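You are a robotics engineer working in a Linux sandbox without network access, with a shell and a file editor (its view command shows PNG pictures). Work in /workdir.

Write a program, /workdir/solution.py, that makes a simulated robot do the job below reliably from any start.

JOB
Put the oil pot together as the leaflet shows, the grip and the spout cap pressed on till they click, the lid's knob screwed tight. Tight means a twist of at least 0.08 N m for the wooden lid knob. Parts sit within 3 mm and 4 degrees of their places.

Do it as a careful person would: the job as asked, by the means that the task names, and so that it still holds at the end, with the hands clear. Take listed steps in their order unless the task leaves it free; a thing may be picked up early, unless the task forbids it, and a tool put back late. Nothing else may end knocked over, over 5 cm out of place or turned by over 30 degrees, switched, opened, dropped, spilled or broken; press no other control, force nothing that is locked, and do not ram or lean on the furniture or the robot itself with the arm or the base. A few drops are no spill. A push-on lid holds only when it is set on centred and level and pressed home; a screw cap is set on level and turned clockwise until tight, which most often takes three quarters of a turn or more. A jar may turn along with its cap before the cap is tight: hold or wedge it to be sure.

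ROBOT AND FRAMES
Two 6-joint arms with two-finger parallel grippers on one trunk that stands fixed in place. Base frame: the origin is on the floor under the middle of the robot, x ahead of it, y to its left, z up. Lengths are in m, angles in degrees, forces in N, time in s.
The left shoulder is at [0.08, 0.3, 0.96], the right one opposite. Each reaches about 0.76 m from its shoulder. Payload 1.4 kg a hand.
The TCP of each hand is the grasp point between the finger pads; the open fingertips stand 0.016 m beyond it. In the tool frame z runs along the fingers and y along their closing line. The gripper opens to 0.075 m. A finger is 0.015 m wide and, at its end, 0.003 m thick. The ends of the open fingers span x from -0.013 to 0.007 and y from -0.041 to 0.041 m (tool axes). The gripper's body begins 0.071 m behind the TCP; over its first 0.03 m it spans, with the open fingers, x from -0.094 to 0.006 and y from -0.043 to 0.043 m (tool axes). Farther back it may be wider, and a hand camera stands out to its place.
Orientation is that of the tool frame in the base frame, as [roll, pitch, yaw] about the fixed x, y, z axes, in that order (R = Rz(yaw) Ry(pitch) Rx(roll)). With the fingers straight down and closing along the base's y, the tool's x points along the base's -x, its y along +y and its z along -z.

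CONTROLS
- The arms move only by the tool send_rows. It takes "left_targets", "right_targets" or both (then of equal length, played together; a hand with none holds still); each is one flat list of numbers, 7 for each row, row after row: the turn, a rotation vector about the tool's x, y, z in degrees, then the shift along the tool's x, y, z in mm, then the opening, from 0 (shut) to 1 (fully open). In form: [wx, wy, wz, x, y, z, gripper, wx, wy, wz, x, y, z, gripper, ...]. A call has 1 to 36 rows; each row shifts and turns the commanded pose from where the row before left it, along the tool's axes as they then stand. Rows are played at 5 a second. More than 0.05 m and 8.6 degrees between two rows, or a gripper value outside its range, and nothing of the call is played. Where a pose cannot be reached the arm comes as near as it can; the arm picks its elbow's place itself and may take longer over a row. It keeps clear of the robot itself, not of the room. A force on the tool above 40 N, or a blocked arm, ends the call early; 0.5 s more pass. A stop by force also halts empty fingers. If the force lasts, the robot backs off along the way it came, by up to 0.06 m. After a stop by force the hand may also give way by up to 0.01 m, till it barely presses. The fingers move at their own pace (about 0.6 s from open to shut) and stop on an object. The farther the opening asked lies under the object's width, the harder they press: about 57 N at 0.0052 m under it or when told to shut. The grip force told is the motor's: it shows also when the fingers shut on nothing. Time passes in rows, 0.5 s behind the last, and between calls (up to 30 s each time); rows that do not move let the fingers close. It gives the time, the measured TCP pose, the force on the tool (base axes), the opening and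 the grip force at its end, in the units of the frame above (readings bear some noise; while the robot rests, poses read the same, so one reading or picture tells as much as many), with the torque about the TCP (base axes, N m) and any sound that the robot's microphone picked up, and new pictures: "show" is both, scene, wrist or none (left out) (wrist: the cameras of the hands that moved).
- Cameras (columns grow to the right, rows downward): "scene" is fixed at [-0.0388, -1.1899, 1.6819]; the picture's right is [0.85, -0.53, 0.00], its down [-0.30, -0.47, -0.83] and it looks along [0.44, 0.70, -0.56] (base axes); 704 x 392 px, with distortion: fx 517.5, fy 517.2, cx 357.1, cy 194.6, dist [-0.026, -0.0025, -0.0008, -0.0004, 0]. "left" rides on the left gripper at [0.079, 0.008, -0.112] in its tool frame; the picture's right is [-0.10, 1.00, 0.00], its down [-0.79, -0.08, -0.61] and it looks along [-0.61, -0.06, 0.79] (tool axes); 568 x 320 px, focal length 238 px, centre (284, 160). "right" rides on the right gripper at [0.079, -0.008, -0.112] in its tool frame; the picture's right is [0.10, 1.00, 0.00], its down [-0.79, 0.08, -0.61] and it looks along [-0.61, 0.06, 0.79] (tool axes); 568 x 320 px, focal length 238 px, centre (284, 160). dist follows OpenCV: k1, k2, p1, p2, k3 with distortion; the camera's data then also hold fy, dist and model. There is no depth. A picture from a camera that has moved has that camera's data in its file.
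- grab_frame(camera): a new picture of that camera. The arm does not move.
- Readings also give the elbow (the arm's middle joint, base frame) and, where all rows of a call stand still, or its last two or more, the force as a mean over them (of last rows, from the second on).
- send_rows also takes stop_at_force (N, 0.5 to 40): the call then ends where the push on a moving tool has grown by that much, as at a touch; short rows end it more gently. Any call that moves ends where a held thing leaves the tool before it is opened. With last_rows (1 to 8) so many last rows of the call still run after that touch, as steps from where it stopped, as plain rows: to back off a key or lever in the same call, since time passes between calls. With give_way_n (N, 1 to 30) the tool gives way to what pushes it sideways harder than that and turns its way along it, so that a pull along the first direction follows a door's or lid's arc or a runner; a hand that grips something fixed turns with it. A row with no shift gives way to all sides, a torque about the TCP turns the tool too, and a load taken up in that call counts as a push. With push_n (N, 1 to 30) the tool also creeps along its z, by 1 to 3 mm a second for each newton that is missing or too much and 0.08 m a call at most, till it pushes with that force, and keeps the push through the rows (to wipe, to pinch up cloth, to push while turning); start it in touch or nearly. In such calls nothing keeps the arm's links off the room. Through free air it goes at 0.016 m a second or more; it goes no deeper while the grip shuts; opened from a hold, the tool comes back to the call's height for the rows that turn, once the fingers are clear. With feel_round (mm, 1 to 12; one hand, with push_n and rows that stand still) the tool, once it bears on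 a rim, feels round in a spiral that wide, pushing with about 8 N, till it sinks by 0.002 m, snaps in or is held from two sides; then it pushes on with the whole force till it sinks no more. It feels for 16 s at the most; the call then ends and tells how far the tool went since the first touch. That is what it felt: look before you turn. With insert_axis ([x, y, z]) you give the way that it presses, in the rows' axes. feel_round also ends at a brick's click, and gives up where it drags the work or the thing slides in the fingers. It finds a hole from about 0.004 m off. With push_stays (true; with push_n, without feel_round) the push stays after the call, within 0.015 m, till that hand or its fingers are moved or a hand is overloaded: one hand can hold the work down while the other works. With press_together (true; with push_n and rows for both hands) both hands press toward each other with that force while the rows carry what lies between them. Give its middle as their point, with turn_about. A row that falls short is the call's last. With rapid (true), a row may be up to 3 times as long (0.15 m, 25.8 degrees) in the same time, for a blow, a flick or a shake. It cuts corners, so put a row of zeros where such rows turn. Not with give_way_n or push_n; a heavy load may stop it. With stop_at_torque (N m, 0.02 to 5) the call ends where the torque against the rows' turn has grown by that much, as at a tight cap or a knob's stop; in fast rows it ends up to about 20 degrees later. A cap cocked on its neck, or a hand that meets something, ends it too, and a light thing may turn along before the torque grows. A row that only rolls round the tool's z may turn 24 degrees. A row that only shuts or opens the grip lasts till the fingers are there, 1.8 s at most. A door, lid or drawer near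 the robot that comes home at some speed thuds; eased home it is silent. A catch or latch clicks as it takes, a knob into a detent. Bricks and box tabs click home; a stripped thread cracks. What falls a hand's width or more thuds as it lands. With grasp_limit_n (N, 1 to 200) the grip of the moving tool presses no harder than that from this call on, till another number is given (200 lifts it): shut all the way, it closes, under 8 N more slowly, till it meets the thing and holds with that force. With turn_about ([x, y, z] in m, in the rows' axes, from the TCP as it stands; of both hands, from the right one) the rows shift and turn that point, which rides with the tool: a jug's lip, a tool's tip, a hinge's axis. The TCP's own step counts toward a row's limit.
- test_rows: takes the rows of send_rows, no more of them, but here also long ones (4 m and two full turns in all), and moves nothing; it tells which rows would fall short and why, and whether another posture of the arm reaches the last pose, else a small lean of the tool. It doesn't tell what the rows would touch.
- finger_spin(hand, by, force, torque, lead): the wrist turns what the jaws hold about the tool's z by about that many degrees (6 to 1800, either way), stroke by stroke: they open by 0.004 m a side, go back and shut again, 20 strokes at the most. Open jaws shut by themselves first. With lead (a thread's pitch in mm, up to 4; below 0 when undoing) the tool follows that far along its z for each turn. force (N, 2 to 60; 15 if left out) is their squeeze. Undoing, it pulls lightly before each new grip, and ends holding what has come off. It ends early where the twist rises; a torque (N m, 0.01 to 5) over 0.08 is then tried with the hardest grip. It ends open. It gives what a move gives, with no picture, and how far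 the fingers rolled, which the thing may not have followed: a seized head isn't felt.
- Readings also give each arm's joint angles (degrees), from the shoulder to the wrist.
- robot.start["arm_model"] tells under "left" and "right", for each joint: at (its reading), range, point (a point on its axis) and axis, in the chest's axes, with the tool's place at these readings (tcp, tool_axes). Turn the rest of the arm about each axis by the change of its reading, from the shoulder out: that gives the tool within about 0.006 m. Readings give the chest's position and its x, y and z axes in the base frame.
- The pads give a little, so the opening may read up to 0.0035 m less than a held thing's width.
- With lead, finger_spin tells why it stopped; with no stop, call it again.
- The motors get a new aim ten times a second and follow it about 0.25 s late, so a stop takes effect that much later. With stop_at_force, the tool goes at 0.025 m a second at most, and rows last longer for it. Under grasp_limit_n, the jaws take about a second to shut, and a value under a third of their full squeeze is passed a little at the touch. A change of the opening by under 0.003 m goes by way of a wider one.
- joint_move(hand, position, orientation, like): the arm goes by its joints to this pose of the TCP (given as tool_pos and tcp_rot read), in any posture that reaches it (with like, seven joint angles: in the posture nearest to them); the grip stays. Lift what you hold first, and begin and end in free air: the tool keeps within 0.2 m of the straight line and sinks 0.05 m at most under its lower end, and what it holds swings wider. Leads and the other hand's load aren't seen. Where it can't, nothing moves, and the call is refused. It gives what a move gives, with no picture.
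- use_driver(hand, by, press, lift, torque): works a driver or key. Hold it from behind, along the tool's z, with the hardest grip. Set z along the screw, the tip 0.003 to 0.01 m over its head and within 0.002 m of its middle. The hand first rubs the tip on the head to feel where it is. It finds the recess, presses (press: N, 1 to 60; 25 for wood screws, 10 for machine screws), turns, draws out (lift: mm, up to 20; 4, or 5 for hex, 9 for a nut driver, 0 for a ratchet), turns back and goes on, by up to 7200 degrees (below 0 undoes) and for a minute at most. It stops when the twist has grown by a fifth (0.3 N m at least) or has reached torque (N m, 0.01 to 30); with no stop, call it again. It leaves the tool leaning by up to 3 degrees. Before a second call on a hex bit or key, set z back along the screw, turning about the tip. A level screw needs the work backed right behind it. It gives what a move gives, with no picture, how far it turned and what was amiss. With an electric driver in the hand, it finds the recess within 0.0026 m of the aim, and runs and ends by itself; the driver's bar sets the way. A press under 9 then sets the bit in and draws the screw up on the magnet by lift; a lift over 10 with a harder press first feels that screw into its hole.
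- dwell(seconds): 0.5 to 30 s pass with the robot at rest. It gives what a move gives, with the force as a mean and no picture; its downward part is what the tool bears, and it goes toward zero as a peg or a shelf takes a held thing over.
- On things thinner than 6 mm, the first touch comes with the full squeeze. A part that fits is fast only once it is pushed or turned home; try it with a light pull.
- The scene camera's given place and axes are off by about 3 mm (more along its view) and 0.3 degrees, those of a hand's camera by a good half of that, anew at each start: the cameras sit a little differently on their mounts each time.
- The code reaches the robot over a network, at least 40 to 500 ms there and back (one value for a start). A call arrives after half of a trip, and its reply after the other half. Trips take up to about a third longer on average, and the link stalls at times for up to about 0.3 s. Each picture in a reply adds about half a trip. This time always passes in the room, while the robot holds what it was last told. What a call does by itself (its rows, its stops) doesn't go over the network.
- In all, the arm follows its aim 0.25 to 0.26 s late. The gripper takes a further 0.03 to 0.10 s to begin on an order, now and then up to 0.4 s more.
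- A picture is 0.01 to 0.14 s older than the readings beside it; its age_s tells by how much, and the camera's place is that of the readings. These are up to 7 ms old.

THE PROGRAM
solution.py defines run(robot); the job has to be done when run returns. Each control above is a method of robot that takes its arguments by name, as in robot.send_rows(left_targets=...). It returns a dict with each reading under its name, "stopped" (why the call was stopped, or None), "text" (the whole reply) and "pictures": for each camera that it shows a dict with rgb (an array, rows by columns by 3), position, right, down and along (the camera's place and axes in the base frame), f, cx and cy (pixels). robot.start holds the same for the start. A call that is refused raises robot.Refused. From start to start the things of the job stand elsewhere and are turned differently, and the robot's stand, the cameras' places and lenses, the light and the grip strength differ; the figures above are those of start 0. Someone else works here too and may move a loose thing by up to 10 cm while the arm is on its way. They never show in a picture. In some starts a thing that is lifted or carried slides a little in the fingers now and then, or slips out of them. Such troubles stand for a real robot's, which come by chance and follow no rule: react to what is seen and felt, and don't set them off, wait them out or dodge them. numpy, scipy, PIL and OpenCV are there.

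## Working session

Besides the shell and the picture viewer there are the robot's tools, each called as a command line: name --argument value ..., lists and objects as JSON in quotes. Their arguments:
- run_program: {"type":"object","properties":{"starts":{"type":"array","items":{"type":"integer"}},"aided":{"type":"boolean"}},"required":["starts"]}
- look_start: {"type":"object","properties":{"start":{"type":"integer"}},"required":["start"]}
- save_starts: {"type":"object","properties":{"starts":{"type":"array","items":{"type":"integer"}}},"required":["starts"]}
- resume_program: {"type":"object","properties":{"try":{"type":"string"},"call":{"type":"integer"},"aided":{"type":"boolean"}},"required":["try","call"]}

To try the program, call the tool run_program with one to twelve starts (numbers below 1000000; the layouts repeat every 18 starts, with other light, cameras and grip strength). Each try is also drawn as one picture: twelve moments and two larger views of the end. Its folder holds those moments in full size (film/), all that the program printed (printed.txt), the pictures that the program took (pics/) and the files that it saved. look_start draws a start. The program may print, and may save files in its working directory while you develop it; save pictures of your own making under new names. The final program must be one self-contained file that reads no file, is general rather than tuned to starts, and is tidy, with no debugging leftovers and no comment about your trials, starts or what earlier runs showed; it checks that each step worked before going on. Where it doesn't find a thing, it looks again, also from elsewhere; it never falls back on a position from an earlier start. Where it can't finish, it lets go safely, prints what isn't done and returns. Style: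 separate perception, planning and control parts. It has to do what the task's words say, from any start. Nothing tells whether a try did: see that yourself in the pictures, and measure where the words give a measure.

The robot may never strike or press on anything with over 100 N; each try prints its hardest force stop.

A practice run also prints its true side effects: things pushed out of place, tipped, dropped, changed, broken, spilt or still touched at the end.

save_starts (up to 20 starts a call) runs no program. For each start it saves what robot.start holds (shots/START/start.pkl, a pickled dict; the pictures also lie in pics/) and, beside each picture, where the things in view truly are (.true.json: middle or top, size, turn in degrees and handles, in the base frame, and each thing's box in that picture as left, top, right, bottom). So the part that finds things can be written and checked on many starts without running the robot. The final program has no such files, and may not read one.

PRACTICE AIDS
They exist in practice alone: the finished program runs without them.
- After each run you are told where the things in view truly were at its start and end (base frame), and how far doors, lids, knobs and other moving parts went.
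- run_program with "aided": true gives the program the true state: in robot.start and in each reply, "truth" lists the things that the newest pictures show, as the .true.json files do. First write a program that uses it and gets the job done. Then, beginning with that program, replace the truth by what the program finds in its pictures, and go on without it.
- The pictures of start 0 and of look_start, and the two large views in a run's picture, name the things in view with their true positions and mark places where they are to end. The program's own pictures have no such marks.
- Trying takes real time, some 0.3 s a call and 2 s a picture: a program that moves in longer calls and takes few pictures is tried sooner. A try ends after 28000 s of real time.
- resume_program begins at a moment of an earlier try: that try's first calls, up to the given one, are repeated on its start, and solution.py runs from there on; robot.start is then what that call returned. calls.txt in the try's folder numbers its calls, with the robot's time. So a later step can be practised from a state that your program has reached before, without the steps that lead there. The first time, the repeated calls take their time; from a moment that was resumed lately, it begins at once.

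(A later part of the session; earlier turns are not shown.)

```bash
cd /workdir; grep -v "look \|travel\|settle\|fingers\|CHECKP" runs/017_start0/trace.txt | cut -c1-270
```

```text
[17 42s 31r]   search 0 pot True [(0.85, [513.0, -178.0], 0), (0.85, [522.0, -168.0], 0)] err[ 8.5 -1.7  0. ] tilt 0.0/0 yaw -104.0
[17 42s 33r]   search 0 cartridge True [(0.89, [538.0, -540.0], 0), (0.86, [540.0, -551.0], 13)] err[-0.1  3.7 -0.7] tilt 0.6/0
[17 42s 33r]   search 0 knob True [(0.96, [444.0, -516.0], 0), (0.96, [452.0, -512.0], 0)] err[-0.8  3.1  0. ] tilt 0.0/0
[17 42s 34r]   search 0 cap True [(0.92, [374.0, -343.0], 0)] err[-0.6  4.3 -0. ] tilt 0.0/0
[17 42s 38r]   search 1 lid True [(1.0, [395.0, 231.0], 0), (0.95, [392.0, 233.0], 9)] err[-8.6  4.  -0.2] tilt 2.8/0
[17 42s 39r]   search 2 cup True [(0.9, [508.0, 45.0], 0), (0.62, [522.0, 35.0], 0)] err[-6.1 -2.3  0. ] tilt 0.0/0
[17 42s 40r]   search 2 grip True [(0.95, [384.0, -140.0], 0), (0.95, [379.0, -120.0], 0)] err[-6.1 -1.7 -0. ] tilt 0.0/0
[17 42s 42r]   search 4 strainer True [(0.84, [507.0, -353.0], 0)] err[ 10.8 -12.5   0.3] tilt 0.0/0 yaw 90.0
[17 42s 51r]   turn pot True [143.   2.] err[-0.6  0.7 -0.1] tilt 0.0/0 yaw 1.0
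[17 42s 51r]   lie cartridge True [156.   0.] err[-0.4  0.2 -0.5] tilt 0.6/0
[17 42s 51r]   lie knob True [99.  0.] err[-0.9  0.3 -0. ] tilt 0.0/0
[17 42s 51r]   lie cap True [55.  0.] err[-0.7  0.5 -0.5] tilt 0.6/0
[17 42s 52r]   lie lid True [210.   0.] err[-2.1  0.1  0.4] tilt 0.6/0
[17 42s 52r]   lie cup True [255.   0.] err[-2.   0.8  0.1] tilt 0.1/0
[17 42s 52r]   lie grip True [148.   0.] err[-1.4  0.6  0. ] tilt 0.0/0
[17 42s 55r]   turn strainer True [35.   6.8] err[-1.4  0.6  0.3] tilt 0.0/0 yaw -0.0
[17 42s 55r] pot err[-0.6  0.5 -0.1] tilt 0.1/0 yaw 1.0
[17 42s 55r] cup err[-2.   0.8  0.1] tilt 0.1/0
[17 42s 55r] cartridge err[-0.4  0.1 -0.4] tilt 0.6/0
[17 42s 55r] strainer err[-1.4  0.6  0.3] tilt 0.0/0 yaw -0.0
[17 42s 55r] grip err[-1.4  0.6  0. ] tilt 0.0/0
[17 42s 55r] knob err[-0.9  0.3 -0. ] tilt 0.0/0
[17 42s 55r] cap err[-0.7  0.5 -0.6] tilt 0.7/0
[17 42s 55r] lid err[-2.1 -0.   0.1] tilt 0.5/0
[26 69s 75r]   sink -0.6 -0.5,0.7,7.6 L2 F-0 | 0.3,0.1,4.0 L2 F1 | -0.0,-0.0,2.9 L3 F0 | -1.0,-0.4,-0.6 L1 F1
[29 74s 83r] took grip right lean 19 err[-1.4  1.   0.1] tilt 0.3/1
[40 94s 111r] lined grip err[-1.   0.4 -0.4] tilt 0.3/0 pot err[-1.   0.1 -0.1] tilt 0.1/0 yaw 0.1 ['right', 'left']
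[53 104s 126r]   TEXT {} heard: snap
[53 105s 126r]   sink -0.5 0.3,0.0,18.8 L2 F2 | -0.3,-0.0,12.7 L2 F2 | 0.5,0.1,6.8 L2 F-2 | 0.4,0.2,3.7 L2 F0 | 0.1,0.2,2.0 L2 F1 | 0.2,0.2,1.1 L3 F2 | 0.3,0.1,1.0 L5 F2 | 0.2,0.5,0.9 L7 F3 | 0.6,-0.3,-0.5 L9 F5
[53 105s 126r]   press 
[58 110s 133r] PUT grip pot [0.517, -0.17, 0.838] 104.0
[58 110s 133r]    SITS grip [ 0.2 -0.4  0.3  0.   0.   0. ] TRUE[-0.5 -0.7  0.4] t0
[68 130s 148r]   sink 0.2 1.0,-0.5,9.3 L3 F1 | -0.6,-0.4,3.9 L3 F1 | 0.0,-0.6,1.8 L2 F1 | -0.4,-0.4,0.2 L3 F2
[71 137s 157r] took cap right lean 16 err[-0.9  0.5 -0.6] tilt 0.4/0
[80 154s 180r] lined cap err[-1.4  0.6  0.3] tilt 0.3/0 pot err[-1.1  0.3 -0.1] tilt 0.1/0 yaw 0.0 ['right', 'left']
[87 160s 189r]   sink 0.5 0.4,-0.0,12.3 L4 F2 | -0.5,0.4,4.9 L2 F-2 | -0.2,0.1,3.7 L4 F1 | -0.3,-0.3,2.0 L4 F-0 | 0.3,0.6,0.7 L5 F1 | 0.3,0.4,0.8 L7 F3 | 0.4,0.4,0.5 L9 F6
[89 162s 192r]   sink 0.1 -0.0,0.7,-0.2 L12 F2 | 0.2,0.7,0.1 L15 F8
[95 166s 200r]   TEXT {} heard: snap
[95 167s 200r]   press -0.4,0.5,0.0 L11 F2 | -0.3,0.9,0.2 L16 F7 | -0.8,1.0,-0.6 L21 F2 | -0.6,0.8,-0.8 L26 F6 | -0.8,1.1,-0.9 L31 F9 | -0.9,-0.3,-2.0 L36 F11
[100 172s 208r] PUT cap pot [0.517, -0.17, 0.838] 104.0
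[100 172s 208r]    SITS cap [-0.1  0.1 -0.3 -0.2 -0.1 -0. ] TRUE[-0.5  0.2 -0.3] t0
[103 185s 220r] SETBACK <run_path>.Setback: the cup is not where it was
[103 185s 220r]   backoff left [287.9 380.7 998.3]
[103 185s 220r]   backoff right [500.5  -6.1 922.9]
[103 185s 220r] SEEK cup
[106 197s 228r]   search 26 cup True [(0.99, [419.0, 59.0], 0), (0.47, [430.0, 44.0], 0)] err[-1.4  0.8  0.2] tilt 0.0/0
[106 197s 228r] found cup err[-1.4  0.8  0.2] tilt 0.0/0
[106 197s 229r]   lie cup True [111.   0.] err[-1.4  0.8  0.1] tilt 0.0/0
[116 218s 247r]   sink -1.2 -0.6,-0.3,10.5 L5 F1 | -0.5,-0.2,4.2 L4 F1 | 0.1,1.5,3.9 L5 F-0 | -1.5,-0.0,-1.2 L2 F1
[120 223s 252r] took cup right lean 20 err[-2.4  0.6  0.1] tilt 1.3/1
[128 240s 274r] lined cup err[-1.6  0.4  0.6] tilt 0.5/0 pot err[-1.3  0.2 -0.2] tilt 0.1/0 yaw 0.2 ['right', 'left']
[146 254s 298r]   sink -0.3 1.2,-0.1,6.2 L-2 F-0 | -0.3,0.1,1.2 L-4 F1 | 0.4,-0.1,0.7 L-2 F1 | 0.7,-0.5,0.6 L-0 F0 | 0.5,-0.2,0.5 L2 F2 | 0.5,-0.1,0.4 L4 F1 | 0.5,-0.2,0.3 L5 F3 | 0.4,0.2,0.4 L8 F3 | 0.6,0.2,-0.3 L10 F7
[151 260s 305r] PUT cup pot [0.517, -0.17, 0.838] 104.0
[151 260s 305r]    SITS cup [-0.   1.5  0.1 -0.5  0.3  0. ] TRUE[-0.   0.7 -0. ] t0
[161 280s 323r]   sink 0.0 1.0,0.3,10.6 L5 F2 | 0.6,0.5,5.2 L5 F2 | -0.1,-0.1,3.0 L5 F0 | -0.0,0.2,0.0 L4 F1
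[164 285s 330r] took cartridge right lean 25 err[-2.4  0.5  0.8] tilt 1.1/1
[173 304s 359r] lined cartridge err[-2.5  0.5  0.2] tilt 0.2/0 pot err[-1.6  0.3 -0.2] tilt 0.1/0 yaw 0.2 ['right', 'left']
[187 315s 377r]   sink -1.0 -0.0,0.5,36.2 L2 F2 | -0.2,0.2,30.5 L2 F2 | -0.2,0.3,25.5 L3 F0 | -0.0,0.1,19.4 L3 F0 | 0.6,0.2,11.9 L1 F2 | 0.2,-0.8,5.7 L1 F0 | -0.3,0.4,3.0 L1 F-1 | 0.2,0.5,2.1 L2 F0 | -0.5,-0.3,-1.0 L1 F1
[191 321s 384r] PUT cartridge pot [0.517, -0.17, 0.838] 104.0
[191 321s 384r]    SITS cartridge [-0.   0.3 -1.3 -0.6  0.4  0. ] TRUE[-0.   0.7 -0. ] t0
[202 342s 406r]   sink -0.3 1.5,0.4,10.3 L4 F1 | -0.1,0.7,5.0 L4 F1 | -0.3,0.5,3.2 L5 F2 | -0.1,0.5,1.0 L5 F1 | 0.2,0.1,-0.3 L4 F-1
[205 349s 415r] took strainer right lean 10 err[-2.1  0.9 -0.9] tilt 0.8/1 yaw 1.2
[215 362s 436r]   sink -0.6 -0.2,1.4,9.7 L4 F1 | -0.0,1.2,5.1 L4 F0 | 0.0,0.3,1.5 L3 F0 | -0.3,-0.0,0.5 L4 F3 | 0.1,-0.2,0.1 L5 F2 | 0.5,0.1,-0.1 L7 F3 | 0.4,-0.0,-0.6 L10 F5
[219 367s 442r] PUTDOWN strainer [ 420. -370.  788.] err[-1.1  0.4  0.3] tilt 0.0/0 yaw 0.0
[228 384s 457r]   sink -0.3 0.3,2.2,10.1 L4 F2 | 0.7,1.1,4.7 L4 F1 | -1.1,0.6,1.5 L3 F0 | -0.8,-0.3,-0.3 L3 F0
[231 390s 466r] took strainer right lean 30 err[-2.2 -0.1  0.2] tilt 1.0/1 yaw -0.2
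[241 411s 496r] lined strainer err[-2.2 -0.4 -0.6] tilt 0.1/0 yaw -0.1 pot err[-2.1  0.3 -0.3] tilt 0.1/0 yaw 0.1 ['right', 'left']
[253 420s 516r]   sink -0.4 -0.2,0.0,4.9 L-2 F-2 | 0.5,0.2,4.1 L-0 F1 | 0.4,-0.3,0.6 L-2 F2 | 0.1,-0.4,0.5 L0 F-1 | 0.3,0.2,0.4 L2 F0 | 0.5,0.5,0.1 L4 F2 | 0.5,0.3,0.1 L6 F2 | 0.6,-0.4,-0.4 L7 F3 | 0.5,0.3,-0.4 L10 F4
[258 426s 524r] PUT strainer pot [0.517, -0.17, 0.838] 104.0
[258 426s 524r]    SITS strainer [ 0.2  0.6  0.3 -0.   0.1 -1.4] TRUE[0.5 0.6 0.1] t0 y1
[264 443s 543r]   sink 20.8 
[274 452s 551r]   sink 1.3 -0.6,0.2,6.2 L2 F1 | 0.9,-0.0,5.5 L5 F2 | 1.2,0.8,5.8 L8 F0 | 1.0,-0.0,1.8 L7 F2 | 1.5,-0.3,1.3 L8 F0
[279 459s 559r] took lid right lean 40 err[-4.   1.  -0.9] tilt 0.8/1
[288 478s 586r] lined lid err[-2.1  0.7 -0.2] tilt 0.2/1 pot err[-1.3  0.2 -0.2] tilt 0.1/0 yaw 0.1 ['right', 'left']
[297 485s 603r]   sink -0.8 -0.4,0.0,6.7 L-1 F1 | 0.0,0.0,4.9 L0 F1 | -0.4,-0.2,0.5 L-2 F-3 | -0.1,-0.5,0.5 L0 F0 | 1.3,0.5,0.3 L2 F1 | 1.5,-0.0,0.0 L4 F3 | 1.6,-0.3,0.0 L6 F6 | 3.0,0.6,-0.3 L7 F4 | 2.8,0.3,-0.8 L10 F0
[302 490s 611r] PUT lid pot [0.517, -0.17, 0.838] 104.0
[302 490s 611r]    SITS lid [ 0.3 -1.9  0.8 -0.4  0.3 -3.4] TRUE[-0.3 -4.4  0.2] t0
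[312 512s 631r]   sink 0.3 -0.2,1.6,9.5 L4 F1 | -0.1,1.5,5.2 L4 F-0 | -0.3,-0.2,2.7 L4 F4 | 0.1,-0.7,0.3 L4 F2
[315 518s 640r] took knob right lean 25 err[-1.   0.8  0.2] tilt 0.6/1
[328 539s 673r] lined knob err[-2.   2.3 -0.2] tilt 0.1/0 pot err[ 0.3  1.8 -0.2] tilt 0.1/0 yaw 0.3 ['right', 'left']
[334 544s 686r]   sink 1.7 -0.4,-0.1,8.2 L3 F2 | 0.0,-0.6,3.0 L2 F0 | 0.0,-0.4,2.9 L4 F2 | 0.0,-0.6,2.3 L5 F3 | 0.2,0.5,2.1 L7 F3 | 0.1,0.1,1.7 L9 F-1
[339 550s 698r] PUT knob pot [0.517, -0.17, 0.838] 104.0
[339 550s 698r]    SITS knob [ 0.6 -0.1  2.3 -0.1  0.  -3.5] TRUE[ 0.2 -2.4  3. ] t0
[349 568s 717r]   sink -0.4 -1.1,0.7,6.2 L-0 F2 | 0.2,0.6,6.1 L3 F-0 | 0.1,0.7,1.4 L1 F1 | -0.0,0.2,-0.4 L1 F1
[351 570s 723r]   before REL 0 lidyaw 167.0 knobz 0.028 t0 lid [0.2 1.1] TRUE[ 0.5 -1.5  1.2] t0 str TRUE[-0.5 -1.3  0.1] t0 y3 cup TRUE[-0.3 -0.2 -0. ] t0 inhand [ 7.2  0.4 23.1]
[354 581s 751r]   twist 114 stop False shift [4.5 0.7]
[361 591s 765r]   before REL -113 lidyaw 165.0 knobz 0.028 t0 lid [ 1.1 -0.5] TRUE[ 1.4 -1.7  1.2] t0 str TRUE[-0.3 -1.3  0.1] t0 y2 cup TRUE[-0.   0.7 -0. ] t0 inhand [ 5.   0.  24.3]
[364 602s 798r]   twist 114 stop False shift [ 1.5 -1.9]
[370 611s 811r]   before REL -226 lidyaw 164.0 knobz 0.027 t0 lid [ 1. -0.] TRUE[ 1.4 -1.7  0.2] t0 str TRUE[-0.3 -1.3  0.1] t0 y2 cup TRUE[-0.   0.7 -0. ] t0 inhand [ 6.8  0.3 25.5]
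[373 620s 844r]   twist 114 stop False shift [ 2.  -1.3]
[379 630s 859r]   before REL -339 lidyaw 164.0 knobz 0.027 t0 lid [ 1.2 -0.4] TRUE[ 1.4 -1.7  0.2] t0 str TRUE[-0.3 -1.3  0.1] t0 y2 cup TRUE[-0.3 -0.2 -0. ] t0 inhand [ 5.3 -0.  23.3]
[382 640s 891r]   twist 114 stop False shift [ 1.3 -2. ]
[393 669s 924r] inspected strainer True
[393 669s 924r]    SITS cup [ 0.5 -0.1 -0.  -0.4  0.4 -0. ] TRUE[-0.3 -0.2 -0. ] t0
[393 669s 924r]    SITS strainer [ 2.8 -1.   1.   0.1 -0.2 -1.2] TRUE[-0.3 -1.3  0.1] t0 y2
[393 669s 924r]    SITS lid [ 1.4 -1.8  0.2 -0.2  0.  -1.3] TRUE[ 1.4 -1.7  0.2] t0
[403 703s 967r] inspected strainer True
[403 703s 967r]    SITS cup [ 0.1 -0.  -0.  -0.4  0.4  0. ] TRUE[-0.3 -0.2 -0. ] t0
[403 703s 967r]    SITS strainer [ 2.1 -1.1  1.   0.1 -0.4 -1.4] TRUE[-0.3 -1.3  0.1] t0 y2
[403 703s 967r]    SITS lid [ 1.6 -1.7  0.5 -0.2  0.1 -1.5] TRUE[ 1.4 -1.7  0.2] t0
[413 723s 992r]   sink -0.6 -0.7,0.2,7.7 L1 F4 | -0.8,0.6,3.6 L1 F3 | -0.2,0.7,1.6 L1 F2 | 0.0,0.5,-0.6 L-0 F3
[415 725s 998r]   before REL -452 lidyaw 163.0 knobz 0.027 t0 lid [ 1.6 -1.1] TRUE[ 1.4 -1.7  1.2] t0 str TRUE[-0.3 -1.3  0.1] t0 y2 cup TRUE[-0.3 -0.2 -0. ] t0 inhand [ 7.4  0.1 25.8]
[418 737s 1040r]   twist 120 stop False shift [-0.5 -3.9]
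[425 747s 1052r]   before REL -568 lidyaw 160.0 knobz 0.027 t0 lid [ 1.4 -0.3] TRUE[ 0.7 -0.5  0.2] t0 str TRUE[-0.3 -1.3  0.1] t0 y2 cup TRUE[-0.3 -0.2 -0. ] t0 inhand [ 5.6  0.  24.2]
[428 759s 1092r]   twist 120 stop False shift [ 0.8 -3.2]
[434 769s 1108r]   before REL -685 lidyaw 157.0 knobz 0.026 t0 lid [ 0.6 -0.6] TRUE[-0.3 -0.2  1.2] t0 str TRUE[-0.3 -1.3  0.1] t0 y2 cup TRUE[-0.3 -0.2 -0. ] t0 inhand [ 6.9  0.1 26.2]
[437 781s 1156r]   twist 120 stop False shift [-0.1 -1.8]
[443 792s 1174r] inspected strainer True
[443 792s 1174r]    SITS cup [-1.3 -0.4  0.1 -0.4  0.4  0.2] TRUE[-0.3 -0.2 -0. ] t0
[443 792s 1174r]    SITS strainer [ 2.1 -3.   1.3  0.1 -0.3  0.6] TRUE[-0.  -0.3  0.1] t0 y2
[443 792s 1174r]    SITS lid [-0.   0.4  0.2 -0.3  0.1  0.4] TRUE[-0.   0.7  0.2] t0
[452 819s 1213r] inspected strainer True
[452 819s 1213r]    SITS cup [-1.  -0.5  0.  -0.4  0.4  0. ] TRUE[-0.3 -0.2 -0. ] t0
[452 819s 1213r]    SITS strainer [ 1.7 -2.   1.4  0.1 -0.3  0.6] TRUE[-0.  -0.3  0.1] t0 y2
[452 819s 1213r]    SITS lid [ 0.   0.4  0.3 -0.2  0.1  0.5] TRUE[-0.   0.7  0.2] t0
[452 819s 1213r] STRAIGHTEN strainer
[464 840s 1246r]   sink -3.0 -1.5,0.9,10.2 L4 F2 | -0.6,0.6,4.8 L4 F2 | -0.3,0.2,2.8 L4 F0 | -0.0,0.9,1.5 L5 F1 | 0.4,0.9,1.1 L6 F1 | -1.0,0.4,-3.0 L3 F0
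[484 873s 1308r] inspected strainer True
[484 873s 1308r]    SITS cup [-0.7 -0.4  0.  -0.4  0.4  0.1] TRUE[-0.3 -0.2 -0. ] t0
[484 873s 1308r]    SITS strainer [ 1.4  0.5  1.7  0.2 -0.3  1. ] TRUE[-0.5  0.9  0.1] t0 y1
[484 873s 1308r]    SITS lid [-0.4  2.2  0.7 -0.1  0.2  0.7] TRUE[-0.8  1.9  0.2] t0
[484 873s 1308r] STRAIGHTENED strainer
[493 892s 1335r]   sink 0.4 -0.9,0.5,8.5 L2 F-2 | -0.5,1.0,2.5 L0 F3 | -1.0,0.7,0.4 L-0 F2
[500 900s 1353r]   before REL -803 lidyaw 156.0 knobz 0.026 t0 lid [-0.   2.5] TRUE[-0.5  2.9  0.2] t0 str TRUE[-0.3  1.9  0.1] t0 y1 cup TRUE[-0.3 -0.2 -0. ] t0 inhand [ 7.5 -0.  27.8]
[503 912s 1399r]   twist 120 stop False shift [5.  0.7]
[509 921s 1418r]   before REL -921 lidyaw 155.0 knobz 0.026 t0 lid [0.1 2.4] TRUE[-0.8  1.9  0.2] t0 str TRUE[-0.5  1.8  0.1] t0 y2 cup TRUE[-0.3 -0.2 -0. ] t0 inhand [ 7.2  0.2 27.6]
[512 934s 1466r]   twist 120 stop False shift [5.  0.7]
[518 943s 1486r]   before REL -1041 lidyaw 154.0 knobz 0.025 t0 lid [0.3 1.4] TRUE[0.2 1.7 1.2] t0 str TRUE[-0.5  1.8  0.1] t0 y2 cup TRUE[-0.3 -0.2 -0. ] t0 inhand [ 6.6 -0.3 26.7]
[520 945s 1501r]   TEXT {'stop_at_torque': 0.05} stopped in row 5 (right hand): the torque grew by the amount asked; the commanded pose is now the measured one
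[520 947s 1501r]   twist 120 stop True shift [ 3.5 -0. ]
[525 953s 1517r]   before REL -1061 lidyaw 154.0 knobz 0.025 t0 lid [0.8 1.7] TRUE[0.2 1.7 1.2] t0 str TRUE[-0.7  0.9  0.1] t0 y2 cup TRUE[-0.3 -0.2 -0. ] t0 inhand [ 6.5 -0.2 27.2]
[528 961s 1548r]   twist 32 stop False shift [ 4.5 -0.8]
[533 967s 1561r]   before REL -1080 lidyaw 143.0 knobz 0.025 t0 lid [1.9 0. ] TRUE[1.9 0.2 1.2] t0 str TRUE[ 0.9 -0.3  0.1] t0 y-2 cup TRUE[-0.3 -0.2 -0. ] t0 inhand [ 4.4  0.  25.3]
[535 969s 1570r]   TEXT {'stop_at_torque': 0.08} stopped in row 3 (right hand): the torque grew by the amount asked; the commanded pose is now the measured one
[535 970s 1570r]   twist 20 stop True shift [ 1.6 -3.7]
[541 982s 1584r] inspected strainer True
[541 982s 1584r]    SITS cup [-0.1 -0.3  0.  -0.4  0.4  0.1] TRUE[ 0.7 -0.5 -0. ] t0
[541 982s 1584r]    SITS strainer [ 2.4  0.4  1.9  0.2 -0.4 -1.3] TRUE[ 1.4 -1.5  0.1] t0 y-1
[541 982s 1584r]    SITS lid [ 1.8 -1.8  0.5 -0.2  0.2 -1.7] TRUE[ 1.2 -2.7  0.2] t0
[545 991s 1596r] inspected strainer True
[545 991s 1596r]    SITS cup [ 0.  -0.7  0.  -0.4  0.4  0.2] TRUE[ 0.7 -0.5 -0. ] t0
[545 991s 1596r]    SITS strainer [ 1.9 -0.4  2.1  0.2 -0.4 -1.1] TRUE[ 1.4 -1.5  0.1] t0 y-1
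[545 991s 1596r]    SITS lid [ 1.8 -2.1  0.3 -0.2  0.2 -1.5] TRUE[ 1.2 -2.7  0.2] t0
[545 991s 1596r] STRAIGHTEN strainer
[553 1002s 1611r]   sink -1.5 -0.5,-1.7,2.6 L-6 F2 | 0.4,-0.8,1.9 L-5 F2 | 0.8,-0.3,-1.5 L-7 F1
[570 1023s 1664r] inspected strainer True
[570 1023s 1664r]    SITS cup [ 0.  -1.   0.1 -0.4  0.4  0.4] TRUE[ 0.7 -0.5 -0. ] t0
[570 1023s 1664r]    SITS strainer [ 1.9 -1.9  2.8 -0.3 -0.3  0. ] TRUE[ 1.  -1.5  0.1] t0 y1
[570 1023s 1664r]    SITS lid [ 1.8 -2.6  0.6 -0.8  0.3 -0.6] TRUE[ 0.5 -1.5  0.2] t0
[570 1023s 1664r] STRAIGHTENED strainer
[570 1023s 1664r] STRAIGHTEN strainer
[577 1033s 1678r]   sink -0.9 -0.2,-2.7,2.4 L-6 F4 | -0.4,-1.1,-0.9 L-7 F1
[599 1072s 1747r] inspected strainer True
[599 1072s 1747r]    SITS cup [ 0.1 -0.8  0.  -0.4  0.4  0.6] TRUE[ 0.7 -0.5 -0. ] t0
[599 1072s 1747r]    SITS strainer [ 1.2 -0.1  3.   0.3 -0.3 -0. ] TRUE[ 0.7 -2.5  0.1] t0 y1
[599 1072s 1747r]    SITS lid [ 1.1 -0.5  0.7 -0.2  0.2 -0.7] TRUE[ 0.7 -0.5  0.2] t0
[599 1072s 1747r] STRAIGHTENED strainer
[601 1079s 1756r] END
[601 1079s 1756r]    SITS grip [-0.   0.1  0.7 -0.  -0.   0. ] TRUE[-0.3  0.3  0.4] t0
[601 1079s 1756r]    SITS cap [ 0.5  0.3  0.1  0.2 -0.1 -0. ] TRUE[-0.5  0.2 -0.3] t0
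[601 1079s 1756r]    SITS cup [ 0.1 -0.8  0.  -0.4  0.4  0.6] TRUE[ 0.7 -0.5 -0. ] t0
[601 1079s 1756r]    SITS cartridge [ 0.5 -1.   0.  -0.3  0.1  0.6] TRUE[-0.3 -0.2 -0. ] t0
[601 1079s 1756r]    SITS strainer [ 1.2 -0.1  3.   0.3 -0.3 -0. ] TRUE[ 0.7 -2.5  0.1] t0 y1
[601 1079s 1756r]    SITS lid [ 1.1 -0.5  0.7 -0.2  0.2 -0.7] TRUE[ 0.7 -0.5  0.2] t0
[601 1079s 1756r]    SITS knob [ 1.1 -0.6  0.2  0.3  0.2 -0.7] TRUE[ 0.7 -0.5  0. ] t0
[601 1079s 1756r] REL -1080 lidyaw 146.0 knobz 0.025 t0
```

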